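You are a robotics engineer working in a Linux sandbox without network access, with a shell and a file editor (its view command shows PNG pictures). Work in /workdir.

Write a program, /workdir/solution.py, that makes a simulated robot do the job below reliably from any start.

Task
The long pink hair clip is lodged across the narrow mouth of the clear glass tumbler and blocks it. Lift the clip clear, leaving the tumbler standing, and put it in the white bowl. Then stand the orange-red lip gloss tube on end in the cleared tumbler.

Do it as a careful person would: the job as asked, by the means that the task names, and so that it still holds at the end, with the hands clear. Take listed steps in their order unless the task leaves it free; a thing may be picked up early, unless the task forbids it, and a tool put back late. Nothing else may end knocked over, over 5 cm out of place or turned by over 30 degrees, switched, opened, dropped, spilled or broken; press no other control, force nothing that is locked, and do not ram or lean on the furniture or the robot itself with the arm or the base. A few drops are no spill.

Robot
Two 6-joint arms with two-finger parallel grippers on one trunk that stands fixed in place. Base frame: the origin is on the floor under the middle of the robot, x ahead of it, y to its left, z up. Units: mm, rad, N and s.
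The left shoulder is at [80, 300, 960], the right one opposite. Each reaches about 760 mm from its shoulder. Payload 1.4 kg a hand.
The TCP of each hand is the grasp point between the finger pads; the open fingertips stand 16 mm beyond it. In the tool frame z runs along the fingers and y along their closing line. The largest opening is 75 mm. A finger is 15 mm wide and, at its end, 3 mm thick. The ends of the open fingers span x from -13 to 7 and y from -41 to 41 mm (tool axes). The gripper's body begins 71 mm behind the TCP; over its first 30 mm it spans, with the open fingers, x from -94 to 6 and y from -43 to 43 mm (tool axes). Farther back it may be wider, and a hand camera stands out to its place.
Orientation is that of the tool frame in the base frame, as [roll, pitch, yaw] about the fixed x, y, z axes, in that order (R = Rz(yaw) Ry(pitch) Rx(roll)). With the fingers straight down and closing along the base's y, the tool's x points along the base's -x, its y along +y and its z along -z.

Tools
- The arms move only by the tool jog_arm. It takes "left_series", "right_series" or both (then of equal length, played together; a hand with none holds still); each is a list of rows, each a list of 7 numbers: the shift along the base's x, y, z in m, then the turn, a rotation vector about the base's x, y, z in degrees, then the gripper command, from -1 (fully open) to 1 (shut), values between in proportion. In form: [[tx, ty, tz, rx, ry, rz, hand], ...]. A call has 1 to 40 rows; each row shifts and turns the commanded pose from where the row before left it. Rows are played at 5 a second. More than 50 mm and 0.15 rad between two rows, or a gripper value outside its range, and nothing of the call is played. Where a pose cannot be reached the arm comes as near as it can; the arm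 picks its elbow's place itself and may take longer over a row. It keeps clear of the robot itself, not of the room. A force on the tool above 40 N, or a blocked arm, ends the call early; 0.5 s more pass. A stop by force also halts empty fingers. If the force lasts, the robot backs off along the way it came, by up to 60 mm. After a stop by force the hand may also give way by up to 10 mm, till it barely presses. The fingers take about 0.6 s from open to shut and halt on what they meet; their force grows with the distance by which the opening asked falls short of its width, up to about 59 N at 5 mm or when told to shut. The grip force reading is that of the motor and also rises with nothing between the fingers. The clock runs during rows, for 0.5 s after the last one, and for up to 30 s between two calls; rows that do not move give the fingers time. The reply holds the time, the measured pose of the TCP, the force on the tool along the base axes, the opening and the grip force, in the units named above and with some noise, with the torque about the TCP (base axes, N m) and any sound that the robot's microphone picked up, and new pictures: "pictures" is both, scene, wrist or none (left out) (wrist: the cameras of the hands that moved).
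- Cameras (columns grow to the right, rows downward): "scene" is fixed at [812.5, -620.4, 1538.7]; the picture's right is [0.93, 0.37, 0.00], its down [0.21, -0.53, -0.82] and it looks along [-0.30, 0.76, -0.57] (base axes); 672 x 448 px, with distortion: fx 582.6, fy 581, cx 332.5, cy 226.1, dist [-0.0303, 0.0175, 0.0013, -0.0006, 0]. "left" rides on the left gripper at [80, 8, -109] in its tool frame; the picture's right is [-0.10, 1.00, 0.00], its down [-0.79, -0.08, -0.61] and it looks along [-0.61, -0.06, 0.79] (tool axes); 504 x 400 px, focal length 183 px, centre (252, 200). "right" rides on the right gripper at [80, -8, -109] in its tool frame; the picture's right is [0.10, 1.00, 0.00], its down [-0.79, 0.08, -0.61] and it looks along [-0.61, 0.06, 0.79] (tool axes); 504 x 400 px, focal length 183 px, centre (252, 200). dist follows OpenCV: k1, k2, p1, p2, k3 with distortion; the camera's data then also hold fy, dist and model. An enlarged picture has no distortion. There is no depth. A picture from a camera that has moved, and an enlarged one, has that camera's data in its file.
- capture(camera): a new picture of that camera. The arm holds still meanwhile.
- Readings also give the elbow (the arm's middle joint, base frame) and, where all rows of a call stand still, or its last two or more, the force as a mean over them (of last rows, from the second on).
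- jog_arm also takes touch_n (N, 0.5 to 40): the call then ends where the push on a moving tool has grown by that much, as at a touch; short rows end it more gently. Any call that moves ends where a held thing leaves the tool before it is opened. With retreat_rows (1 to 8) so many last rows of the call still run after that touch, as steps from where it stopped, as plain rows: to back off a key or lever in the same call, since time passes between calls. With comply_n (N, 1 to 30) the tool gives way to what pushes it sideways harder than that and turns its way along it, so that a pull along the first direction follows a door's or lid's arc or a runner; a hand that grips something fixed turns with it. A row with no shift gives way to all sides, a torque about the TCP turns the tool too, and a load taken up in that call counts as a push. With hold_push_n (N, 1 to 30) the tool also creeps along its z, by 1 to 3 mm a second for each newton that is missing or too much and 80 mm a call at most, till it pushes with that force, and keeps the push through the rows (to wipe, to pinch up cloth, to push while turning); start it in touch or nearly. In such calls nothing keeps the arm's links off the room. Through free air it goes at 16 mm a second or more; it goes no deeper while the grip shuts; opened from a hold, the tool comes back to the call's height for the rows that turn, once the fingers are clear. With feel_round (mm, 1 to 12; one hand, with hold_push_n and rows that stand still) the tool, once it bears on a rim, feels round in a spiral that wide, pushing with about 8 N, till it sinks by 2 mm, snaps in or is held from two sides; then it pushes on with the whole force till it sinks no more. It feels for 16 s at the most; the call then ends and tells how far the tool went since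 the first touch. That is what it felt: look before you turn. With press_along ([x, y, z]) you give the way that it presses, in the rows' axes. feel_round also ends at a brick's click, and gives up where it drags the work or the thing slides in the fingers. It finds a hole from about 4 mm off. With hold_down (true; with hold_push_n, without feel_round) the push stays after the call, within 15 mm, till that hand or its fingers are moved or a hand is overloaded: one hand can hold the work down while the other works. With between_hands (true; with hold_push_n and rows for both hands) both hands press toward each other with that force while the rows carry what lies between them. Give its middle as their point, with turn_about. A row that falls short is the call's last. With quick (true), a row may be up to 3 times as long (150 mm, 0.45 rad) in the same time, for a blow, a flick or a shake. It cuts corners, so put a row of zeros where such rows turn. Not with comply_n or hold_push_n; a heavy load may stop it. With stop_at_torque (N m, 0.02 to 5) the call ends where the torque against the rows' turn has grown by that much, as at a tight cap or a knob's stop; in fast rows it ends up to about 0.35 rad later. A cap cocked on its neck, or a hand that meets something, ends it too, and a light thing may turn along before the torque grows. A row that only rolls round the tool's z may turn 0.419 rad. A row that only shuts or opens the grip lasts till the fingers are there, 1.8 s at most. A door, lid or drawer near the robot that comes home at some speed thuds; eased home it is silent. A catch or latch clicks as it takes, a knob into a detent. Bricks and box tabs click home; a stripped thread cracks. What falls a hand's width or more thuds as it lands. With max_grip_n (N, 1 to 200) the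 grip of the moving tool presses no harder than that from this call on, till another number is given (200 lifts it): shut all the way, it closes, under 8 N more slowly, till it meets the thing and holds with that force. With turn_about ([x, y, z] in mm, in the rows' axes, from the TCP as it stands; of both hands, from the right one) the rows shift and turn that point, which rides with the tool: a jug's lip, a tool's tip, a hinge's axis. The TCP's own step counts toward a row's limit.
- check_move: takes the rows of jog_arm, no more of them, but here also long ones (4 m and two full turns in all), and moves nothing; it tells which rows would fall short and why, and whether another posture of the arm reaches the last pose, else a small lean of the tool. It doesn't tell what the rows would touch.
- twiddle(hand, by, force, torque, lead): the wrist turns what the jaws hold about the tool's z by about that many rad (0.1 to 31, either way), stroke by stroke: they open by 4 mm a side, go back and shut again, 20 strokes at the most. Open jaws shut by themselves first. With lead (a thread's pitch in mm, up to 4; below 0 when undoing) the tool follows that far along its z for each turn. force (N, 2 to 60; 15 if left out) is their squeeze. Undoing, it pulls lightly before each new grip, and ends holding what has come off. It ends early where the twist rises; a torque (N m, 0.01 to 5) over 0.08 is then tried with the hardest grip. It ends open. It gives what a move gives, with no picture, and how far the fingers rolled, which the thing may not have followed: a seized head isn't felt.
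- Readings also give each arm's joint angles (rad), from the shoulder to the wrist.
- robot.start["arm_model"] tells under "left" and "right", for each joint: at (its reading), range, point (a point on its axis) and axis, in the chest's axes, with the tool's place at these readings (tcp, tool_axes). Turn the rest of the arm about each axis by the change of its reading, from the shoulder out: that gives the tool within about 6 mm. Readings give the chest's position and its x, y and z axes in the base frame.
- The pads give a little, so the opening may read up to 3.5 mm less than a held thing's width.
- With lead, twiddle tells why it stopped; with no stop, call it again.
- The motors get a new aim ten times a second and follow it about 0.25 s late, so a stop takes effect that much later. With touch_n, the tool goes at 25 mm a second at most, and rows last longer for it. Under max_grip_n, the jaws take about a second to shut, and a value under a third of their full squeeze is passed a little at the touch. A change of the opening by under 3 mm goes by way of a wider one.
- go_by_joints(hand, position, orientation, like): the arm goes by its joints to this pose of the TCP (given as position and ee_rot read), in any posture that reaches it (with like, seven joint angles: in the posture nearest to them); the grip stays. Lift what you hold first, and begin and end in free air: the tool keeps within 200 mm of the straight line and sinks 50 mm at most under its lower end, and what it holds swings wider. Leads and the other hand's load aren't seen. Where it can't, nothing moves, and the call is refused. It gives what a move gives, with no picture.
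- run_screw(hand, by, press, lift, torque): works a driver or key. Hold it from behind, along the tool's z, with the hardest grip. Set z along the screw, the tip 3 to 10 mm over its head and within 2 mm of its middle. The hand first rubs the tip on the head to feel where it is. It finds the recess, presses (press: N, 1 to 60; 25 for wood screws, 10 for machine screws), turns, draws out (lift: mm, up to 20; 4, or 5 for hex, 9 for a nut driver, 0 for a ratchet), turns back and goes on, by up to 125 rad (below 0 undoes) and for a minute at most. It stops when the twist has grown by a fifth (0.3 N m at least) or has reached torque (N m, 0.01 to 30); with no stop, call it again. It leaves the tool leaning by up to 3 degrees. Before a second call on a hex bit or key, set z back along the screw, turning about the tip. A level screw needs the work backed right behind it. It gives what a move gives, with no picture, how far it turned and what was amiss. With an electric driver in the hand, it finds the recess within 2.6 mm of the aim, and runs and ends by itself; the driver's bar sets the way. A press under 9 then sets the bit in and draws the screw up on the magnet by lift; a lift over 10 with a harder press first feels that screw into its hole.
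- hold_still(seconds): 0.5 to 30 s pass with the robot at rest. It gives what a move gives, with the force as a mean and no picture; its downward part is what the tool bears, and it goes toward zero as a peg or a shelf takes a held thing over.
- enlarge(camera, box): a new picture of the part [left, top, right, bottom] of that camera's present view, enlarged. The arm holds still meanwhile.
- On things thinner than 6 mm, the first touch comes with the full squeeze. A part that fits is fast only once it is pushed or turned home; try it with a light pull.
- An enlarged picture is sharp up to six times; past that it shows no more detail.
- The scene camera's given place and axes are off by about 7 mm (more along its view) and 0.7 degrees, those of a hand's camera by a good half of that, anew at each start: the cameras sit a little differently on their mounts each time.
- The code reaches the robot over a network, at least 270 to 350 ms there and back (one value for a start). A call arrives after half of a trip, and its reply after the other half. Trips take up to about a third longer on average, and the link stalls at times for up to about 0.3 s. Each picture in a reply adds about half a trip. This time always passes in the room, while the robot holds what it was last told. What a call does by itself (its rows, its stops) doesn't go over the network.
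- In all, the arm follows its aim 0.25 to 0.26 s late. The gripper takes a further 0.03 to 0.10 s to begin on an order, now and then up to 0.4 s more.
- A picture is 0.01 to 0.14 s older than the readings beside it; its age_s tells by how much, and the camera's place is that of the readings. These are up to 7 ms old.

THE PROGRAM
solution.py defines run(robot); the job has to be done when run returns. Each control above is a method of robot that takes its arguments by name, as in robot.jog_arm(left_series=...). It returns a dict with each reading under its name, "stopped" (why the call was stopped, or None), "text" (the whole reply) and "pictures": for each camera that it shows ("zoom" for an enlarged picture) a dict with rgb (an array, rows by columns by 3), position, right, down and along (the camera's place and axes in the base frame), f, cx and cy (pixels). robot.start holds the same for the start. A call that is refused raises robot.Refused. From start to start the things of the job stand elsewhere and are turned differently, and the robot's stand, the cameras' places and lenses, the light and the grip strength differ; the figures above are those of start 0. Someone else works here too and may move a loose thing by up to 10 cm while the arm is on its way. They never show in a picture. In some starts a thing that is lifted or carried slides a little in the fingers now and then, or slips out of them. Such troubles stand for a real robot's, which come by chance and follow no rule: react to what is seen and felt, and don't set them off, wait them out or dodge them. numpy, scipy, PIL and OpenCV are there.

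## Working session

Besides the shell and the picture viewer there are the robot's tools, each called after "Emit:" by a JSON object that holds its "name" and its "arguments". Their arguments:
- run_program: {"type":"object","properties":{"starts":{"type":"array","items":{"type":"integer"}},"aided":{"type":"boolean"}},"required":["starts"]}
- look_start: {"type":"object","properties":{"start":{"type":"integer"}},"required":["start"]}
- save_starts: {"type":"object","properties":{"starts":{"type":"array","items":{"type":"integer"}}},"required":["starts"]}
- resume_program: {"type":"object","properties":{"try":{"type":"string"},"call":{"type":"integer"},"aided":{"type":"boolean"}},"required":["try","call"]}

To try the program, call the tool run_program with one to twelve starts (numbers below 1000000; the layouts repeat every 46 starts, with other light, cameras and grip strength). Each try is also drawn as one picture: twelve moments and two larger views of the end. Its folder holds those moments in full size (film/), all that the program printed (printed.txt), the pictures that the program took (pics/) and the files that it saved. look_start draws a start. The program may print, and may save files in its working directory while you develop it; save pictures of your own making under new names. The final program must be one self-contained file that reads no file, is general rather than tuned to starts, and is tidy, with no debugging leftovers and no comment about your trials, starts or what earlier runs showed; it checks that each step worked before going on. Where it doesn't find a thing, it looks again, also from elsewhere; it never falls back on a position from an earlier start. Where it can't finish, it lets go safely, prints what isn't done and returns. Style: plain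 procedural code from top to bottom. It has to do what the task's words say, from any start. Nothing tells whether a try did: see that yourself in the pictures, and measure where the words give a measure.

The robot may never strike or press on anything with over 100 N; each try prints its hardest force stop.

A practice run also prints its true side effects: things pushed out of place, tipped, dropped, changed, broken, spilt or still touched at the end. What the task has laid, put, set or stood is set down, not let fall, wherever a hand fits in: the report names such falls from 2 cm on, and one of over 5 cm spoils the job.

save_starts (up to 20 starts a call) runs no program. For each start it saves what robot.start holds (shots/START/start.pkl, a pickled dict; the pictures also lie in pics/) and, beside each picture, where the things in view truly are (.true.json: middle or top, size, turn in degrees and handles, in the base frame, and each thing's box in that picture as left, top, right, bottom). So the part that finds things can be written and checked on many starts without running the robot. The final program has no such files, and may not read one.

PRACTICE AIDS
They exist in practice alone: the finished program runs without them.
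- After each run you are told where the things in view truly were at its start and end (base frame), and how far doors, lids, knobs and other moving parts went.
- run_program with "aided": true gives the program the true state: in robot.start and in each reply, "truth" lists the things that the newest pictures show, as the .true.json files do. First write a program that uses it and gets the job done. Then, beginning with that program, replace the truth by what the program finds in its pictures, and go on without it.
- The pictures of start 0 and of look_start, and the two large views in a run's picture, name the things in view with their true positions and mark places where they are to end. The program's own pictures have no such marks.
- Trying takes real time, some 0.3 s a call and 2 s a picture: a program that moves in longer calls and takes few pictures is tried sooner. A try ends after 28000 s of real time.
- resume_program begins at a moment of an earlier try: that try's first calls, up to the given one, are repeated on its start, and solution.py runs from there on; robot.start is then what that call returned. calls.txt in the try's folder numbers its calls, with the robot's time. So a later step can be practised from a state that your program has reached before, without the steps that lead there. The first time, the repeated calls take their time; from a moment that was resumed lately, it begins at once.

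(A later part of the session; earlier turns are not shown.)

Emit:
{"name": "run_program", "arguments": {"starts": [460,462,463,465,466,467,468,469,471,472,474,477]}}

```text
start 460: the program ran to its end; ended at 241 s after 145 calls; force stops 0; side effects: none; picture: runs/029_start460/film.png
truly, at the start (base frame, mm): banana hair clip middle [720.0, 285.0, 922.0], turned -56.0 degrees; mixing dish middle [586.0, -12.0, 843.0], turned -167.0 degrees; lip gloss tube middle [690.0, -70.0, 850.0], turned -180.0 degrees; tumbler middle [716.0, 282.0, 866.0], turned -56.0 degrees; fitness watch middle [655.0, -225.0, 829.0], turned -120.0 degrees; charging puck middle [653.0, -228.0, 823.0], turned 180.0 degrees; shallow vanity drawer middle [654.0, -294.0, 687.0], slid to 0.0 (shut 0.0, open 330.0); end vanity drawer middle [653.0, 342.0, 687.0], slid to 0.0 (shut 0.0, open 330.0); banana hair clip clasp middle [721.0, 279.0, 932.0], turned to -0.0 degrees (shut 0.0, open 100.0); watch cord middle [741.0, -284.0, 877.0]; lip gloss tube cap middle [690.0, -70.0, 890.0], turned -180.0 degrees; soap bar middle [745.0, -426.0, 834.0], turned -72.0 degrees; blush case lid middle [776.0, -285.0, 868.0], turned to -0.0 degrees (shut 0.0, open 110.0); blush case middle [776.0, -285.0, 853.0], turned -80.0 degrees; balm tin lid middle [778.0, -284.0, 838.0], turned -120.0 degrees; balm tin middle [778.0, -284.0, 830.0], turned -120.0 degrees
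truly, at the end (base frame, mm): banana hair clip middle [570.0, -7.0, 857.0], turned -125.0 degrees; mixing dish middle [584.0, -12.0, 843.0], turned -172.0 degrees; tumbler middle [716.0, 282.0, 866.0], turned -56.0 degrees; fitness watch middle [655.0, -225.0, 829.0], turned -120.0 degrees; charging puck middle [653.0, -228.0, 823.0], turned 180.0 degrees; lip gloss tube cap middle [715.0, 282.0, 902.0], turned 172.0 degrees; black hair ribbon middle [253.0, 539.0, 1326.0], its own corners [[217.0, 543.0, 1215.0], [260.0, 537.0, 1208.0], [283.0, 545.0, 1233.0], [235.0, 537.0, 1226.0]], 7% lying open; banana hair clip clasp middle [570.0, -13.0, 866.0], turned to -0.0 degrees (shut 0.0, open 100.0); watch cord middle [741.0, -284.0, 877.0]; sheep figurine middle [515.0, 699.0, 1137.0], turned 0.0 degrees; soap bar middle [745.0, -426.0, 834.0], turned -72.0 degrees; blush case lid middle [776.0, -285.0, 868.0], turned to -0.0 degrees (shut 0.0, open 110.0); toadstool figurine middle [438.0, 721.0, 1167.0], turned 0.0 degrees; shallow vanity drawer middle [654.0, -294.0, 687.0], slid to 0.0 (shut 0.0, open 330.0); blush case middle [776.0, -285.0, 853.0], turned -80.0 degrees; end vanity drawer middle [653.0, 342.0, 687.0], slid to 0.0 (shut 0.0, open 330.0)
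truly, parts that move: shallow vanity drawer slides from 0 (shut) to 330 (open) mm: 0 at the start, 0 to 0 on the way, 0 at the end; end vanity drawer slides from 0 (shut) to 330 (open) mm: 0 at the start, 0 to 0 on the way, 0 at the end; banana hair clip clasp turns from 0 (shut) to 100 (open) degrees: -0 at the start, -0 to -0 on the way, -0 at the end; blush case lid turns from 0 (shut) to 110 (open) degrees: -0 at the start, -0 to -0 on the way, -0 at the end
The hair clip lies in the bowl and the lip gloss tube stands in the tumbler.

start 462: the program ran to its end; ended at 170 s after 102 calls; force stops 0; side effects: none; picture: runs/029_start462/film.png
truly, at the start (base frame, mm): banana hair clip middle [577.0, 303.0, 922.0], turned 107.0 degrees; mixing dish middle [529.0, 94.0, 843.0], turned -4.0 degrees; lip gloss tube middle [690.0, -70.0, 850.0], turned -180.0 degrees; tumbler middle [582.0, 304.0, 866.0], turned 107.0 degrees; banana hair clip clasp middle [578.0, 308.0, 932.0], turned to -0.0 degrees (shut 0.0, open 100.0); fitness watch middle [655.0, -225.0, 829.0], turned -120.0 degrees; charging puck middle [653.0, -228.0, 823.0], turned 180.0 degrees; shallow vanity drawer middle [654.0, -294.0, 687.0], slid to 0.0 (shut 0.0, open 330.0); end vanity drawer middle [653.0, 342.0, 687.0], slid to 0.0 (shut 0.0, open 330.0); watch cord middle [741.0, -284.0, 877.0]; lip gloss tube cap middle [690.0, -70.0, 890.0], turned -180.0 degrees; blush case lid middle [776.0, -285.0, 868.0], turned to -0.0 degrees (shut 0.0, open 110.0); blush case middle [776.0, -285.0, 853.0], turned -80.0 degrees; balm tin lid middle [778.0, -284.0, 838.0], turned -120.0 degrees; balm tin middle [778.0, -284.0, 830.0], turned -120.0 degrees; dark hair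 ribbon middle [237.0, 655.0, 1053.0], its own corners [[216.0, 639.0, 927.0], [251.0, 641.0, 925.0], [254.0, 682.0, 938.0], [221.0, 668.0, 935.0]], 12% lying open
truly, at the end (base frame, mm): banana hair clip middle [539.0, 97.0, 856.0], turned 106.0 degrees; mixing dish middle [529.0, 94.0, 843.0], turned -4.0 degrees; lip gloss tube middle [578.0, 303.0, 862.0], turned -165.0 degrees; tumbler middle [582.0, 304.0, 866.0], turned 107.0 degrees; lip gloss tube cap middle [578.0, 303.0, 902.0], turned -165.0 degrees; banana hair clip clasp middle [535.0, 101.0, 866.0], turned to -0.0 degrees (shut 0.0, open 100.0); fitness watch middle [655.0, -225.0, 829.0], turned -120.0 degrees; charging puck middle [653.0, -228.0, 823.0], turned 180.0 degrees; dark hair ribbon middle [237.0, 655.0, 1053.0], its own corners [[216.0, 639.0, 927.0], [251.0, 641.0, 925.0], [254.0, 682.0, 938.0], [221.0, 668.0, 935.0]], 12% lying open; watch cord middle [741.0, -284.0, 877.0]; tiger hair ribbon middle [168.0, 645.0, 1094.0], its own corners [[131.0, 646.0, 1012.0], [193.0, 636.0, 1006.0], [196.0, 637.0, 1022.0], [140.0, 676.0, 1020.0]], 13% lying open; cat figurine middle [372.0, 698.0, 1152.0], turned 0.0 degrees; black hair ribbon middle [253.0, 539.0, 1326.0], its own corners [[217.0, 543.0, 1215.0], [260.0, 537.0, 1208.0], [283.0, 545.0, 1233.0], [235.0, 537.0, 1226.0]], 7% lying open; end vanity drawer middle [653.0, 342.0, 687.0], slid to 0.0 (shut 0.0, open 330.0); pillar candle middle [322.0, 706.0, 1171.0], turned -180.0 degrees; floral hair ribbon middle [181.0, 537.0, 1316.0], its own corners [[139.0, 543.0, 1187.0], [203.0, 524.0, 1179.0], [224.0, 545.0, 1225.0], [153.0, 534.0, 1215.0]], 7% lying open
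truly, parts that move: banana hair clip clasp turns from 0 (shut) to 100 (open) degrees: -0 at the start, -0 to -0 on the way, -0 at the end; shallow vanity drawer slides from 0 (shut) to 330 (open) mm: 0 at the start, 0 to 0 on the way, 0 at the end; end vanity drawer slides from 0 (shut) to 330 (open) mm: 0 at the start, 0 to 0 on the way, 0 at the end; blush case lid turns from 0 (shut) to 110 (open) degrees: -0 at the start, -0 to -0 on the way, -0 at the end
The hair clip lies in the bowl and the lip gloss tube stands in the tumbler.

start 463: the program ran to its end; ended at 173 s after 114 calls; force stops 0; side effects: none; picture: runs/029_start463/film.png
truly, at the start (base frame, mm): banana hair clip middle [546.0, 222.0, 922.0], turned -115.0 degrees; mixing dish middle [692.0, 150.0, 843.0], turned -9.0 degrees; lip gloss tube middle [690.0, -70.0, 850.0], turned -180.0 degrees; tumbler middle [541.0, 224.0, 866.0], turned -115.0 degrees; banana hair clip clasp middle [541.0, 219.0, 932.0], turned to -0.0 degrees (shut 0.0, open 100.0); fitness watch middle [655.0, -225.0, 829.0], turned -120.0 degrees; charging puck middle [653.0, -228.0, 823.0], turned 180.0 degrees; shallow vanity drawer middle [654.0, -294.0, 687.0], slid to 0.0 (shut 0.0, open 330.0); end vanity drawer middle [653.0, 342.0, 687.0], slid to 0.0 (shut 0.0, open 330.0); watch cord middle [741.0, -284.0, 877.0]; soap bar middle [745.0, -426.0, 834.0], turned -72.0 degrees; lip gloss tube cap middle [690.0, -70.0, 890.0], turned -180.0 degrees; blush case lid middle [776.0, -285.0, 868.0], turned to -0.0 degrees (shut 0.0, open 110.0); blush case middle [776.0, -285.0, 853.0], turned -80.0 degrees; balm tin lid middle [778.0, -284.0, 838.0], turned -120.0 degrees; balm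 tin middle [778.0, -284.0, 830.0], turned -120.0 degrees
truly, at the end (base frame, mm): banana hair clip middle [702.0, 157.0, 856.0], turned -63.0 degrees; mixing dish middle [692.0, 150.0, 843.0], turned -8.0 degrees; lip gloss tube middle [531.0, 218.0, 862.0], turned -119.0 degrees; tumbler middle [541.0, 224.0, 866.0], turned -115.0 degrees; lip gloss tube cap middle [531.0, 218.0, 902.0], turned -119.0 degrees; fitness watch middle [655.0, -225.0, 829.0], turned -120.0 degrees; dark hair ribbon middle [237.0, 655.0, 1053.0], its own corners [[216.0, 639.0, 927.0], [251.0, 641.0, 925.0], [254.0, 682.0, 938.0], [221.0, 668.0, 935.0]], 12% lying open; banana hair clip clasp middle [698.0, 149.0, 863.0], turned to -0.0 degrees (shut 0.0, open 100.0); watch cord middle [741.0, -284.0, 877.0]; tiger hair ribbon middle [168.0, 645.0, 1094.0], its own corners [[131.0, 646.0, 1012.0], [193.0, 636.0, 1006.0], [196.0, 637.0, 1022.0], [140.0, 676.0, 1020.0]], 13% lying open; cat figurine middle [372.0, 698.0, 1152.0], turned 0.0 degrees; black hair ribbon middle [253.0, 539.0, 1326.0], its own corners [[217.0, 543.0, 1215.0], [260.0, 537.0, 1208.0], [283.0, 545.0, 1233.0], [235.0, 537.0, 1226.0]], 7% lying open; pillar candle middle [322.0, 706.0, 1171.0], turned -180.0 degrees; sheep figurine middle [515.0, 699.0, 1137.0], turned 0.0 degrees; floral hair ribbon middle [181.0, 537.0, 1316.0], its own corners [[139.0, 543.0, 1187.0], [203.0, 524.0, 1179.0], [224.0, 545.0, 1225.0], [153.0, 534.0, 1215.0]], 7% lying open; end vanity drawer middle [653.0, 342.0, 687.0], slid to 0.0 (shut 0.0, open 330.0)
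truly, parts that move: banana hair clip clasp turns from 0 (shut) to 100 (open) degrees: -0 at the start, -0 to -0 on the way, -0 at the end; shallow vanity drawer slides from 0 (shut) to 330 (open) mm: 0 at the start, 0 to 0 on the way, 0 at the end; end vanity drawer slides from 0 (shut) to 330 (open) mm: 0 at the start, 0 to 0 on the way, 0 at the end; blush case lid turns from 0 (shut) to 110 (open) degrees: -0 at the start, -0 to -0 on the way, -0 at the end
The hair clip lies in the bowl and the lip gloss tube stands in the tumbler.

start 465: the program ran to its end; ended at 188 s after 116 calls; force stops 0; side effects: none; picture: runs/029_start465/film.png
truly, at the start (base frame, mm): banana hair clip middle [508.0, 155.0, 922.0], turned 76.0 degrees; mixing dish middle [600.0, 11.0, 843.0], turned -14.0 degrees; lip gloss tube middle [690.0, -120.0, 850.0], turned -180.0 degrees; tumbler middle [513.0, 154.0, 866.0], turned 76.0 degrees; banana hair clip clasp middle [512.0, 159.0, 932.0], turned to -0.0 degrees (shut 0.0, open 100.0); fitness watch middle [655.0, -275.0, 829.0], turned -120.0 degrees; charging puck middle [653.0, -278.0, 823.0], turned 180.0 degrees; end vanity drawer middle [653.0, 292.0, 687.0], slid to 0.0 (shut 0.0, open 330.0); shallow vanity drawer middle [654.0, -344.0, 687.0], slid to 0.0 (shut 0.0, open 330.0); lip gloss tube cap middle [690.0, -120.0, 890.0], turned -180.0 degrees; watch cord middle [741.0, -334.0, 877.0]; blush case lid middle [776.0, -335.0, 868.0], turned to -0.0 degrees (shut 0.0, open 110.0); blush case middle [776.0, -335.0, 853.0], turned -80.0 degrees; balm tin lid middle [778.0, -334.0, 838.0], turned -120.0 degrees; balm tin middle [778.0, -334.0, 830.0], turned -120.0 degrees; soap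 bar middle [745.0, -476.0, 834.0], turned -72.0 degrees
truly, at the end (base frame, mm): banana hair clip middle [609.0, 4.0, 856.0], turned 67.0 degrees; mixing dish middle [599.0, 11.0, 843.0], turned -14.0 degrees; lip gloss tube middle [517.0, 159.0, 862.0], turned -148.0 degrees; tumbler middle [513.0, 154.0, 866.0], turned 77.0 degrees; lip gloss tube cap middle [517.0, 159.0, 902.0], turned -148.0 degrees; fitness watch middle [655.0, -275.0, 829.0], turned -120.0 degrees; charging puck middle [653.0, -278.0, 823.0], turned 180.0 degrees; watch cord middle [741.0, -334.0, 877.0]; banana hair clip clasp middle [608.0, 10.0, 866.0], turned to -0.0 degrees (shut 0.0, open 100.0); blush case lid middle [776.0, -335.0, 868.0], turned to -0.0 degrees (shut 0.0, open 110.0); blush case middle [776.0, -335.0, 853.0], turned -80.0 degrees; shallow vanity drawer middle [654.0, -344.0, 687.0], slid to 0.0 (shut 0.0, open 330.0); balm tin lid middle [778.0, -334.0, 838.0], turned -120.0 degrees; soap bar middle [745.0, -476.0, 834.0], turned -72.0 degrees; balm tin middle [778.0, -334.0, 830.0], turned -120.0 degrees; end vanity drawer middle [653.0, 292.0, 687.0], slid to 0.0 (shut 0.0, open 330.0)
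truly, parts that move: banana hair clip clasp turns from 0 (shut) to 100 (open) degrees: -0 at the start, -0 to -0 on the way, -0 at the end; end vanity drawer slides from 0 (shut) to 330 (open) mm: 0 at the start, 0 to 0 on the way, 0 at the end; shallow vanity drawer slides from 0 (shut) to 330 (open) mm: 0 at the start, 0 to 0 on the way, 0 at the end; blush case lid turns from 0 (shut) to 110 (open) degrees: -0 at the start, -0 to -0 on the way, -0 at the end
The hair clip lies in the bowl and the lip gloss tube stands in the tumbler.

start 466: the program ran to its end; ended at 173 s after 107 calls; force stops 0; side effects: none; picture: runs/029_start466/film.png
truly, at the start (base frame, mm): banana hair clip middle [509.0, 270.0, 922.0], turned 162.0 degrees; mixing dish middle [559.0, 151.0, 843.0], turned -166.0 degrees; lip gloss tube middle [690.0, -70.0, 850.0], turned -180.0 degrees; tumbler middle [511.0, 275.0, 866.0], turned 162.0 degrees; banana hair clip clasp middle [506.0, 274.0, 932.0], turned to -0.0 degrees (shut 0.0, open 100.0); fitness watch middle [655.0, -225.0, 829.0], turned -120.0 degrees; charging puck middle [653.0, -228.0, 823.0], turned 180.0 degrees; shallow vanity drawer middle [654.0, -294.0, 687.0], slid to 0.0 (shut 0.0, open 330.0); watch cord middle [741.0, -284.0, 877.0]; lip gloss tube cap middle [690.0, -70.0, 890.0], turned -180.0 degrees; soap bar middle [745.0, -426.0, 834.0], turned -72.0 degrees; blush case lid middle [776.0, -285.0, 868.0], turned to -0.0 degrees (shut 0.0, open 110.0); blush case middle [776.0, -285.0, 853.0], turned -80.0 degrees; balm tin lid middle [778.0, -284.0, 838.0], turned -120.0 degrees; balm tin middle [778.0, -284.0, 830.0], turned -120.0 degrees; end vanity drawer middle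 [653.0, 342.0, 687.0], slid to 0.0 (shut 0.0, open 330.0)
truly, at the end (base frame, mm): banana hair clip middle [574.0, 155.0, 856.0], turned 100.0 degrees; mixing dish middle [564.0, 152.0, 843.0], turned -158.0 degrees; lip gloss tube middle [507.0, 280.0, 862.0], turned 180.0 degrees; tumbler middle [511.0, 275.0, 866.0], turned 162.0 degrees; lip gloss tube cap middle [507.0, 280.0, 902.0], turned 180.0 degrees; banana hair clip clasp middle [571.0, 159.0, 865.0], turned to -0.0 degrees (shut 0.0, open 100.0); fitness watch middle [655.0, -225.0, 829.0], turned -120.0 degrees; charging puck middle [653.0, -228.0, 823.0], turned 180.0 degrees; watch cord middle [741.0, -284.0, 877.0]; end vanity drawer middle [653.0, 342.0, 687.0], slid to 0.0 (shut 0.0, open 330.0); soap bar middle [745.0, -426.0, 834.0], turned -72.0 degrees; blush case lid middle [776.0, -285.0, 868.0], turned to -0.0 degrees (shut 0.0, open 110.0); shallow vanity drawer middle [654.0, -294.0, 687.0], slid to 0.0 (shut 0.0, open 330.0); blush case middle [776.0, -285.0, 853.0], turned -80.0 degrees; balm tin lid middle [778.0, -284.0, 838.0], turned -120.0 degrees
truly, parts that move: banana hair clip clasp turns from 0 (shut) to 100 (open) degrees: -0 at the start, -0 to -0 on the way, -0 at the end; shallow vanity drawer slides from 0 (shut) to 330 (open) mm: 0 at the start, 0 to 0 on the way, 0 at the end; blush case lid turns from 0 (shut) to 110 (open) degrees: -0 at the start, -0 to -0 on the way, -0 at the end; end vanity drawer slides from 0 (shut) to 330 (open) mm: 0 at the start, 0 to 0 on the way, 0 at the end
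The hair clip lies in the bowl and the lip gloss tube stands in the tumbler.

start 467: the program ran to its end; ended at 168 s after 103 calls; force stops 0; side effects: none; picture: runs/029_start467/film.png
truly, at the start (base frame, mm): banana hair clip middle [590.0, 325.0, 922.0], turned -43.0 degrees; mixing dish middle [620.0, 132.0, 843.0], turned 118.0 degrees; lip gloss tube middle [690.0, -70.0, 850.0], turned -180.0 degrees; tumbler middle [587.0, 321.0, 866.0], turned -43.0 degrees; banana hair clip clasp middle [592.0, 320.0, 932.0], turned to -0.0 degrees (shut 0.0, open 100.0); fitness watch middle [655.0, -225.0, 829.0], turned -120.0 degrees; charging puck middle [653.0, -228.0, 823.0], turned 180.0 degrees; shallow vanity drawer middle [654.0, -294.0, 687.0], slid to 0.0 (shut 0.0, open 330.0); end vanity drawer middle [653.0, 342.0, 687.0], slid to 0.0 (shut 0.0, open 330.0); watch cord middle [741.0, -284.0, 877.0]; lip gloss tube cap middle [690.0, -70.0, 890.0], turned -180.0 degrees; soap bar middle [745.0, -426.0, 834.0], turned -72.0 degrees; blush case lid middle [776.0, -285.0, 868.0], turned to -0.0 degrees (shut 0.0, open 110.0); blush case middle [776.0, -285.0, 853.0], turned -80.0 degrees; balm tin lid middle [778.0, -284.0, 838.0], turned -120.0 degrees; balm tin middle [778.0, -284.0, 830.0], turned -120.0 degrees
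truly, at the end (base frame, mm): banana hair clip middle [628.0, 125.0, 856.0], turned -133.0 degrees; mixing dish middle [620.0, 132.0, 843.0], turned 118.0 degrees; lip gloss tube middle [590.0, 324.0, 862.0], turned 180.0 degrees; tumbler middle [587.0, 321.0, 866.0], turned -43.0 degrees; lip gloss tube cap middle [590.0, 324.0, 902.0], turned 180.0 degrees; banana hair clip clasp middle [619.0, 127.0, 863.0], turned to -0.0 degrees (shut 0.0, open 100.0); fitness watch middle [655.0, -225.0, 829.0], turned -120.0 degrees; dark hair ribbon middle [237.0, 655.0, 1053.0], its own corners [[216.0, 639.0, 927.0], [251.0, 641.0, 925.0], [254.0, 682.0, 938.0], [221.0, 668.0, 935.0]], 12% lying open; watch cord middle [741.0, -284.0, 877.0]; cat figurine middle [372.0, 698.0, 1152.0], turned 0.0 degrees; tiger hair ribbon middle [168.0, 645.0, 1094.0], its own corners [[131.0, 646.0, 1012.0], [193.0, 636.0, 1006.0], [196.0, 637.0, 1022.0], [140.0, 676.0, 1020.0]], 13% lying open; black hair ribbon middle [253.0, 539.0, 1326.0], its own corners [[217.0, 543.0, 1215.0], [260.0, 537.0, 1208.0], [283.0, 545.0, 1233.0], [235.0, 537.0, 1226.0]], 7% lying open; sheep figurine middle [515.0, 699.0, 1137.0], turned 0.0 degrees; end vanity drawer middle [653.0, 342.0, 687.0], slid to 0.0 (shut 0.0, open 330.0); pillar candle middle [322.0, 706.0, 1171.0], turned -180.0 degrees; floral hair ribbon middle [181.0, 537.0, 1316.0], its own corners [[139.0, 543.0, 1187.0], [203.0, 524.0, 1179.0], [224.0, 545.0, 1225.0], [153.0, 534.0, 1215.0]], 7% lying open
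truly, parts that move: banana hair clip clasp turns from 0 (shut) to 100 (open) degrees: -0 at the start, -0 to -0 on the way, -0 at the end; shallow vanity drawer slides from 0 (shut) to 330 (open) mm: 0 at the start, 0 to 0 on the way, 0 at the end; end vanity drawer slides from 0 (shut) to 330 (open) mm: 0 at the start, 0 to 0 on the way, 0 at the end; blush case lid turns from 0 (shut) to 110 (open) degrees: -0 at the start, -0 to -0 on the way, -0 at the end
The hair clip lies in the bowl and the lip gloss tube stands in the tumbler.

start 468: the program ran to its end; ended at 159 s after 102 calls; force stops 0; side effects: none; picture: runs/029_start468/film.png
truly, at the start (base frame, mm): banana hair clip middle [531.0, 259.0, 922.0], turned -42.0 degrees; mixing dish middle [709.0, 67.0, 843.0], turned -165.0 degrees; lip gloss tube middle [690.0, -70.0, 850.0], turned -180.0 degrees; tumbler middle [528.0, 255.0, 866.0], turned -42.0 degrees; banana hair clip clasp middle [533.0, 254.0, 932.0], turned to -0.0 degrees (shut 0.0, open 100.0); fitness watch middle [655.0, -225.0, 829.0], turned -120.0 degrees; charging puck middle [653.0, -228.0, 823.0], turned 180.0 degrees; shallow vanity drawer middle [654.0, -294.0, 687.0], slid to 0.0 (shut 0.0, open 330.0); end vanity drawer middle [653.0, 342.0, 687.0], slid to 0.0 (shut 0.0, open 330.0); watch cord middle [741.0, -284.0, 877.0]; lip gloss tube cap middle [690.0, -70.0, 890.0], turned -180.0 degrees; blush case lid middle [776.0, -285.0, 868.0], turned to -0.0 degrees (shut 0.0, open 110.0); blush case middle [776.0, -285.0, 853.0], turned -80.0 degrees; balm tin lid middle [778.0, -284.0, 838.0], turned -120.0 degrees; balm tin middle [778.0, -284.0, 830.0], turned -120.0 degrees; dark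 hair ribbon middle [237.0, 655.0, 1053.0], its own corners [[216.0, 639.0, 927.0], [251.0, 641.0, 925.0], [254.0, 682.0, 938.0], [221.0, 668.0, 935.0]], 12% lying open
truly, at the end (base frame, mm): banana hair clip middle [718.0, 66.0, 856.0], turned -95.0 degrees; mixing dish middle [708.0, 67.0, 843.0], turned -168.0 degrees; lip gloss tube middle [525.0, 258.0, 862.0], turned -174.0 degrees; tumbler middle [528.0, 255.0, 866.0], turned -42.0 degrees; lip gloss tube cap middle [525.0, 258.0, 902.0], turned -174.0 degrees; fitness watch middle [655.0, -225.0, 829.0], turned -120.0 degrees; charging puck middle [653.0, -228.0, 823.0], turned 180.0 degrees; dark hair ribbon middle [237.0, 655.0, 1053.0], its own corners [[216.0, 639.0, 927.0], [251.0, 641.0, 925.0], [254.0, 682.0, 938.0], [221.0, 668.0, 935.0]], 12% lying open; watch cord middle [741.0, -284.0, 877.0]; tiger hair ribbon middle [168.0, 645.0, 1094.0], its own corners [[131.0, 646.0, 1012.0], [193.0, 636.0, 1006.0], [196.0, 637.0, 1022.0], [140.0, 676.0, 1020.0]], 13% lying open; cat figurine middle [372.0, 698.0, 1152.0], turned 0.0 degrees; black hair ribbon middle [253.0, 539.0, 1326.0], its own corners [[217.0, 543.0, 1215.0], [260.0, 537.0, 1208.0], [283.0, 545.0, 1233.0], [235.0, 537.0, 1226.0]], 7% lying open; end vanity drawer middle [653.0, 342.0, 687.0], slid to 0.0 (shut 0.0, open 330.0); sheep figurine middle [515.0, 699.0, 1137.0], turned 0.0 degrees; pillar candle middle [322.0, 706.0, 1171.0], turned -180.0 degrees; floral hair ribbon middle [181.0, 537.0, 1316.0], its own corners [[139.0, 543.0, 1187.0], [203.0, 524.0, 1179.0], [224.0, 545.0, 1225.0], [153.0, 534.0, 1215.0]], 7% lying open
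truly, parts that move: banana hair clip clasp turns from 0 (shut) to 100 (open) degrees: -0 at the start, -0 to -0 on the way, -0 at the end; shallow vanity drawer slides from 0 (shut) to 330 (open) mm: 0 at the start, 0 to 0 on the way, 0 at the end; end vanity drawer slides from 0 (shut) to 330 (open) mm: 0 at the start, 0 to 0 on the way, 0 at the end; blush case lid turns from 0 (shut) to 110 (open) degrees: -0 at the start, -0 to -0 on the way, -0 at the end
The hair clip lies in the bowl and the lip gloss tube stands in the tumbler.

start 469: the program ran to its end; ended at 157 s after 106 calls; force stops 0; side effects: none; picture: runs/029_start469/film.png
truly, at the start (base frame, mm): banana hair clip middle [661.0, 200.0, 922.0], turned 7.0 degrees; mixing dish middle [677.0, 74.0, 843.0], turned -79.0 degrees; lip gloss tube middle [690.0, -70.0, 850.0], turned -180.0 degrees; tumbler middle [662.0, 195.0, 866.0], turned 7.0 degrees; fitness watch middle [655.0, -225.0, 829.0], turned -120.0 degrees; charging puck middle [653.0, -228.0, 823.0], turned 180.0 degrees; banana hair clip clasp middle [666.0, 198.0, 932.0], turned to -0.0 degrees (shut 0.0, open 100.0); shallow vanity drawer middle [654.0, -294.0, 687.0], slid to 0.0 (shut 0.0, open 330.0); end vanity drawer middle [653.0, 342.0, 687.0], slid to 0.0 (shut 0.0, open 330.0); watch cord middle [741.0, -284.0, 877.0]; soap bar middle [745.0, -426.0, 834.0], turned -72.0 degrees; lip gloss tube cap middle [690.0, -70.0, 890.0], turned -180.0 degrees; blush case lid middle [776.0, -285.0, 868.0], turned to -0.0 degrees (shut 0.0, open 110.0); blush case middle [776.0, -285.0, 853.0], turned -80.0 degrees; balm tin lid middle [778.0, -284.0, 838.0], turned -120.0 degrees; balm tin middle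 [778.0, -284.0, 830.0], turned -120.0 degrees
truly, at the end (base frame, mm): banana hair clip middle [686.0, 69.0, 856.0], turned 59.0 degrees; mixing dish middle [676.0, 74.0, 843.0], turned -79.0 degrees; lip gloss tube middle [663.0, 198.0, 862.0], turned 179.0 degrees; tumbler middle [662.0, 195.0, 866.0], turned 7.0 degrees; lip gloss tube cap middle [663.0, 198.0, 902.0], turned 179.0 degrees; fitness watch middle [655.0, -225.0, 829.0], turned -120.0 degrees; charging puck middle [653.0, -228.0, 823.0], turned 180.0 degrees; watch cord middle [741.0, -284.0, 877.0]; banana hair clip clasp middle [686.0, 75.0, 866.0], turned to -0.0 degrees (shut 0.0, open 100.0); end vanity drawer middle [653.0, 342.0, 687.0], slid to 0.0 (shut 0.0, open 330.0); soap bar middle [745.0, -426.0, 834.0], turned -72.0 degrees; blush case lid middle [776.0, -285.0, 868.0], turned to -0.0 degrees (shut 0.0, open 110.0); shallow vanity drawer middle [654.0, -294.0, 687.0], slid to 0.0 (shut 0.0, open 330.0); blush case middle [776.0, -285.0, 853.0], turned -80.0 degrees; balm tin lid middle [778.0, -284.0, 838.0], turned -120.0 degrees
truly, parts that move: banana hair clip clasp turns from 0 (shut) to 100 (open) degrees: -0 at the start, -0 to -0 on the way, -0 at the end; shallow vanity drawer slides from 0 (shut) to 330 (open) mm: 0 at the start, 0 to 0 on the way, 0 at the end; end vanity drawer slides from 0 (shut) to 330 (open) mm: 0 at the start, 0 to 0 on the way, 0 at the end; blush case lid turns from 0 (shut) to 110 (open) degrees: -0 at the start, -0 to -0 on the way, -0 at the end
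The hair clip lies in the bowl and the lip gloss tube stands in the tumbler.

start 471: the program ran to its end; ended at 152 s after 93 calls; force stops 0; side effects: none; picture: runs/029_start471/film.png
truly, at the start (base frame, mm): banana hair clip middle [610.0, 226.0, 922.0], turned 166.0 degrees; mixing dish middle [698.0, 42.0, 843.0], turned -79.0 degrees; lip gloss tube middle [690.0, -120.0, 850.0], turned -180.0 degrees; tumbler middle [611.0, 231.0, 866.0], turned 166.0 degrees; banana hair clip clasp middle [606.0, 230.0, 932.0], turned to -0.0 degrees (shut 0.0, open 100.0); fitness watch middle [655.0, -275.0, 829.0], turned -120.0 degrees; charging puck middle [653.0, -278.0, 823.0], turned 180.0 degrees; end vanity drawer middle [653.0, 292.0, 687.0], slid to 0.0 (shut 0.0, open 330.0); shallow vanity drawer middle [654.0, -344.0, 687.0], slid to 0.0 (shut 0.0, open 330.0); lip gloss tube cap middle [690.0, -120.0, 890.0], turned -180.0 degrees; watch cord middle [741.0, -334.0, 877.0]; blush case lid middle [776.0, -335.0, 868.0], turned to -0.0 degrees (shut 0.0, open 110.0); blush case middle [776.0, -335.0, 853.0], turned -80.0 degrees; dark hair ribbon middle [237.0, 605.0, 1053.0], its own corners [[216.0, 589.0, 927.0], [251.0, 591.0, 925.0], [254.0, 632.0, 938.0], [221.0, 618.0, 935.0]], 12% lying open; balm tin lid middle [778.0, -334.0, 838.0], turned -120.0 degrees; balm tin middle [778.0, -334.0, 830.0], turned -120.0 degrees
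truly, at the end (base frame, mm): banana hair clip middle [712.0, 43.0, 856.0], turned 70.0 degrees; mixing dish middle [698.0, 42.0, 843.0], turned -79.0 degrees; lip gloss tube middle [610.0, 236.0, 862.0], turned 169.0 degrees; tumbler middle [611.0, 231.0, 866.0], turned 166.0 degrees; lip gloss tube cap middle [610.0, 236.0, 902.0], turned 169.0 degrees; dark hair ribbon middle [237.0, 605.0, 1053.0], its own corners [[216.0, 589.0, 927.0], [251.0, 591.0, 925.0], [254.0, 632.0, 938.0], [221.0, 618.0, 935.0]], 12% lying open; fitness watch middle [655.0, -275.0, 829.0], turned -120.0 degrees; charging puck middle [653.0, -278.0, 823.0], turned 180.0 degrees; cat figurine middle [372.0, 648.0, 1152.0], turned 0.0 degrees; tiger hair ribbon middle [168.0, 595.0, 1094.0], its own corners [[131.0, 596.0, 1012.0], [193.0, 586.0, 1006.0], [196.0, 587.0, 1022.0], [140.0, 626.0, 1020.0]], 13% lying open; pillar candle middle [322.0, 656.0, 1171.0], turned -180.0 degrees; sheep figurine middle [515.0, 649.0, 1137.0], turned 0.0 degrees; toadstool figurine middle [438.0, 671.0, 1167.0], turned 0.0 degrees; watch cord middle [741.0, -334.0, 877.0]; swab box middle [568.0, 644.0, 1156.0], turned 0.0 degrees; end vanity drawer middle [653.0, 292.0, 687.0], slid to 0.0 (shut 0.0, open 330.0)
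truly, parts that move: banana hair clip clasp turns from 0 (shut) to 100 (open) degrees: -0 at the start, -0 to -0 on the way, -0 at the end; end vanity drawer slides from 0 (shut) to 330 (open) mm: 0 at the start, 0 to 0 on the way, 0 at the end; shallow vanity drawer slides from 0 (shut) to 330 (open) mm: 0 at the start, 0 to 0 on the way, 0 at the end; blush case lid turns from 0 (shut) to 110 (open) degrees: -0 at the start, -0 to -0 on the way, -0 at the end
The hair clip lies in the bowl and the lip gloss tube stands in the tumbler.

start 472: the program ran to its end; ended at 177 s after 109 calls; force stops 0; side effects: none; picture: runs/029_start472/film.png
truly, at the start (base frame, mm): banana hair clip middle [603.0, 158.0, 922.0], turned 23.0 degrees; mixing dish middle [535.0, -35.0, 843.0], turned 12.0 degrees; lip gloss tube middle [690.0, -120.0, 850.0], turned -180.0 degrees; tumbler middle [605.0, 153.0, 866.0], turned 23.0 degrees; banana hair clip clasp middle [608.0, 157.0, 932.0], turned to -0.0 degrees (shut 0.0, open 100.0); fitness watch middle [655.0, -275.0, 829.0], turned -120.0 degrees; charging puck middle [653.0, -278.0, 823.0], turned 180.0 degrees; end vanity drawer middle [653.0, 292.0, 687.0], slid to 0.0 (shut 0.0, open 330.0); shallow vanity drawer middle [654.0, -344.0, 687.0], slid to 0.0 (shut 0.0, open 330.0); lip gloss tube cap middle [690.0, -120.0, 890.0], turned -180.0 degrees; watch cord middle [741.0, -334.0, 877.0]; blush case lid middle [776.0, -335.0, 868.0], turned to -0.0 degrees (shut 0.0, open 110.0); blush case middle [776.0, -335.0, 853.0], turned -80.0 degrees; dark hair ribbon middle [237.0, 605.0, 1053.0], its own corners [[216.0, 589.0, 927.0], [251.0, 591.0, 925.0], [254.0, 632.0, 938.0], [221.0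, 618.0, 935.0]], 12% lying open; balm tin lid middle [778.0, -334.0, 838.0], turned -120.0 degrees; balm tin middle [778.0, -334.0, 830.0], turned -120.0 degrees
truly, at the end (base frame, mm): banana hair clip middle [537.0, -45.0, 856.0], turned 16.0 degrees; mixing dish middle [535.0, -34.0, 843.0], turned 12.0 degrees; lip gloss tube middle [607.0, 161.0, 862.0], turned -171.0 degrees; tumbler middle [605.0, 153.0, 866.0], turned 23.0 degrees; lip gloss tube cap middle [607.0, 161.0, 902.0], turned -171.0 degrees; dark hair ribbon middle [237.0, 605.0, 1053.0], its own corners [[216.0, 589.0, 927.0], [251.0, 591.0, 925.0], [254.0, 632.0, 938.0], [221.0, 618.0, 935.0]], 12% lying open; fitness watch middle [655.0, -275.0, 829.0], turned -120.0 degrees; charging puck middle [653.0, -278.0, 823.0], turned 180.0 degrees; tiger hair ribbon middle [168.0, 595.0, 1094.0], its own corners [[131.0, 596.0, 1012.0], [193.0, 586.0, 1006.0], [196.0, 587.0, 1022.0], [140.0, 626.0, 1020.0]], 13% lying open; cat figurine middle [372.0, 648.0, 1152.0], turned 0.0 degrees; banana hair clip clasp middle [541.0, -41.0, 866.0], turned to -0.0 degrees (shut 0.0, open 100.0); black hair ribbon middle [253.0, 489.0, 1326.0], its own corners [[217.0, 493.0, 1215.0], [260.0, 487.0, 1208.0], [283.0, 495.0, 1233.0], [235.0, 487.0, 1226.0]], 7% lying open; pillar candle middle [322.0, 656.0, 1171.0], turned -180.0 degrees; pillar candle middle [274.0, 657.0, 1171.0], turned 180.0 degrees; sheep figurine middle [515.0, 649.0, 1137.0], turned 0.0 degrees; toadstool figurine middle [438.0, 671.0, 1167.0], turned 0.0 degrees
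truly, parts that move: banana hair clip clasp turns from 0 (shut) to 100 (open) degrees: -0 at the start, -0 to -0 on the way, -0 at the end; end vanity drawer slides from 0 (shut) to 330 (open) mm: 0 at the start, 0 to 0 on the way, 0 at the end; shallow vanity drawer slides from 0 (shut) to 330 (open) mm: 0 at the start, 0 to 0 on the way, 0 at the end; blush case lid turns from 0 (shut) to 110 (open) degrees: -0 at the start, -0 to -0 on the way, -0 at the end
The hair clip lies in the bowl and the lip gloss tube stands in the tumbler.

start 474: the program ran to its end; ended at 170 s after 105 calls; force stops 0; side effects: none; picture: runs/029_start474/film.png
truly, at the start (base frame, mm): banana hair clip middle [564.0, 292.0, 922.0], turned -154.0 degrees; mixing dish middle [583.0, 142.0, 843.0], turned 45.0 degrees; lip gloss tube middle [690.0, -120.0, 850.0], turned -180.0 degrees; tumbler middle [562.0, 296.0, 866.0], turned -154.0 degrees; banana hair clip clasp middle [559.0, 292.0, 932.0], turned to -0.0 degrees (shut 0.0, open 100.0); fitness watch middle [655.0, -275.0, 829.0], turned -120.0 degrees; end vanity drawer middle [653.0, 292.0, 687.0], slid to 0.0 (shut 0.0, open 330.0); shallow vanity drawer middle [654.0, -344.0, 687.0], slid to 0.0 (shut 0.0, open 330.0); lip gloss tube cap middle [690.0, -120.0, 890.0], turned -180.0 degrees; watch cord middle [741.0, -334.0, 877.0]; dark hair ribbon middle [237.0, 605.0, 1053.0], its own corners [[216.0, 589.0, 927.0], [251.0, 591.0, 925.0], [254.0, 632.0, 938.0], [221.0, 618.0, 935.0]], 12% lying open; balm tin lid middle [778.0, -334.0, 838.0], turned -120.0 degrees; balm tin middle [778.0, -334.0, 830.0], turned -120.0 degrees; tiger hair ribbon middle [168.0, 595.0, 1094.0], its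 own corners [[131.0, 596.0, 1012.0], [193.0, 586.0, 1006.0], [196.0, 587.0, 1022.0], [140.0, 626.0, 1020.0]], 13% lying open; cat figurine middle [372.0, 648.0, 1152.0], turned 0.0 degrees; sheep figurine middle [515.0, 649.0, 1137.0], turned 0.0 degrees
truly, at the end (base frame, mm): banana hair clip middle [595.0, 142.0, 856.0], turned -81.0 degrees; mixing dish middle [583.0, 142.0, 843.0], turned 44.0 degrees; lip gloss tube middle [570.0, 298.0, 862.0], turned -176.0 degrees; tumbler middle [562.0, 296.0, 866.0], turned -154.0 degrees; lip gloss tube cap middle [570.0, 298.0, 902.0], turned -176.0 degrees; banana hair clip clasp middle [588.0, 136.0, 863.0], turned to -0.0 degrees (shut 0.0, open 100.0); dark hair ribbon middle [237.0, 605.0, 1053.0], its own corners [[216.0, 589.0, 927.0], [251.0, 591.0, 925.0], [254.0, 632.0, 938.0], [221.0, 618.0, 935.0]], 12% lying open; fitness watch middle [655.0, -275.0, 829.0], turned -120.0 degrees; cat figurine middle [372.0, 648.0, 1152.0], turned 0.0 degrees; tiger hair ribbon middle [168.0, 595.0, 1094.0], its own corners [[131.0, 596.0, 1012.0], [193.0, 586.0, 1006.0], [196.0, 587.0, 1022.0], [140.0, 626.0, 1020.0]], 13% lying open; sheep figurine middle [515.0, 649.0, 1137.0], turned 0.0 degrees; pillar candle middle [322.0, 656.0, 1171.0], turned -180.0 degrees; toadstool figurine middle [438.0, 671.0, 1167.0], turned 0.0 degrees; pillar candle middle [274.0, 657.0, 1171.0], turned 180.0 degrees; swab box middle [568.0, 644.0, 1156.0], turned 0.0 degrees; watch cord middle [741.0, -334.0, 877.0]
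truly, parts that move: banana hair clip clasp turns from 0 (shut) to 100 (open) degrees: -0 at the start, -0 to -0 on the way, -0 at the end; end vanity drawer slides from 0 (shut) to 330 (open) mm: 0 at the start, 0 to 0 on the way, 0 at the end; shallow vanity drawer slides from 0 (shut) to 330 (open) mm: 0 at the start, 0 to 0 on the way, 0 at the end; blush case lid turns from 0 (shut) to 110 (open) degrees: -0 at the start, -0 to -0 on the way, -0 at the end
The hair clip lies in the bowl and the lip gloss tube stands in the tumbler.

start 477: the program ran to its end; ended at 194 s after 114 calls; force stops 0; side effects: none; picture: runs/029_start477/film.png
truly, at the start (base frame, mm): banana hair clip middle [515.0, 206.0, 922.0], turned -121.0 degrees; mixing dish middle [732.0, 204.0, 843.0], turned -16.0 degrees; lip gloss tube middle [690.0, -20.0, 850.0], turned -180.0 degrees; tumbler middle [511.0, 209.0, 866.0], turned -121.0 degrees; banana hair clip clasp middle [511.0, 204.0, 932.0], turned to -0.0 degrees (shut 0.0, open 100.0); fitness watch middle [655.0, -175.0, 829.0], turned -120.0 degrees; charging puck middle [653.0, -178.0, 823.0], turned 180.0 degrees; shallow vanity drawer middle [654.0, -244.0, 687.0], slid to 0.0 (shut 0.0, open 330.0); end vanity drawer middle [653.0, 392.0, 687.0], slid to 0.0 (shut 0.0, open 330.0); watch cord middle [741.0, -234.0, 877.0]; soap bar middle [745.0, -376.0, 834.0], turned -72.0 degrees; blush case lid middle [776.0, -235.0, 868.0], turned to -0.0 degrees (shut 0.0, open 110.0); blush case middle [776.0, -235.0, 853.0], turned -80.0 degrees; balm tin lid middle [778.0, -234.0, 838.0], turned -120.0 degrees; balm tin middle [778.0, -234.0, 830.0], turned -120.0 degrees; lip gloss tube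 cap middle [690.0, -20.0, 890.0], turned -180.0 degrees
truly, at the end (base frame, mm): banana hair clip middle [744.0, 201.0, 856.0], turned -115.0 degrees; mixing dish middle [732.0, 204.0, 843.0], turned -16.0 degrees; lip gloss tube middle [509.0, 209.0, 862.0], turned -176.0 degrees; tumbler middle [511.0, 209.0, 866.0], turned -121.0 degrees; lip gloss tube cap middle [509.0, 209.0, 902.0], turned -176.0 degrees; fitness watch middle [655.0, -175.0, 829.0], turned -120.0 degrees; charging puck middle [653.0, -178.0, 823.0], turned 180.0 degrees; watch cord middle [741.0, -234.0, 877.0]; banana hair clip clasp middle [736.0, 200.0, 863.0], turned to -0.0 degrees (shut 0.0, open 100.0); dark hair ribbon middle [237.0, 705.0, 1053.0], its own corners [[216.0, 689.0, 927.0], [251.0, 691.0, 925.0], [254.0, 732.0, 938.0], [221.0, 718.0, 935.0]], 12% lying open; soap bar middle [745.0, -376.0, 834.0], turned -72.0 degrees; black hair ribbon middle [253.0, 589.0, 1326.0], its own corners [[217.0, 593.0, 1215.0], [260.0, 587.0, 1208.0], [283.0, 595.0, 1233.0], [235.0, 587.0, 1226.0]], 7% lying open; end vanity drawer middle [653.0, 392.0, 687.0], slid to 0.0 (shut 0.0, open 330.0); tiger hair ribbon middle [168.0, 695.0, 1094.0], its own corners [[131.0, 696.0, 1012.0], [193.0, 686.0, 1006.0], [196.0, 687.0, 1022.0], [140.0, 726.0, 1020.0]], 13% lying open; blush case lid middle [776.0, -235.0, 868.0], turned to -0.0 degrees (shut 0.0, open 110.0); shallow vanity drawer middle [654.0, -244.0, 687.0], slid to 0.0 (shut 0.0, open 330.0)
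truly, parts that move: banana hair clip clasp turns from 0 (shut) to 100 (open) degrees: -0 at the start, -0 to -0 on the way, -0 at the end; shallow vanity drawer slides from 0 (shut) to 330 (open) mm: 0 at the start, 0 to 0 on the way, 0 at the end; end vanity drawer slides from 0 (shut) to 330 (open) mm: 0 at the start, 0 to 0 on the way, 0 at the end; blush case lid turns from 0 (shut) to 110 (open) degrees: -0 at the start, -0 to -0 on the way, -0 at the end
The hair clip lies in the bowl and the lip gloss tube stands in the tumbler.
```

```bash
cd /workdir && cmp solution.py solution_027.py && wc -l solution.py && ls runs | tail -30
```

```text
1796 solution.py
026_start135
026_start136
026_start182
026_start44
026_start90
027_start461
027_start464
027_start470
027_start473
027_start475
027_start476
027_start484
027_start487
027_start492
027_start498
027_start503
027_start504
028_start476
029_start460
029_start462
029_start463
029_start465
029_start466
029_start467
029_start468
029_start469
029_start471
029_start472
029_start474
029_start477
```

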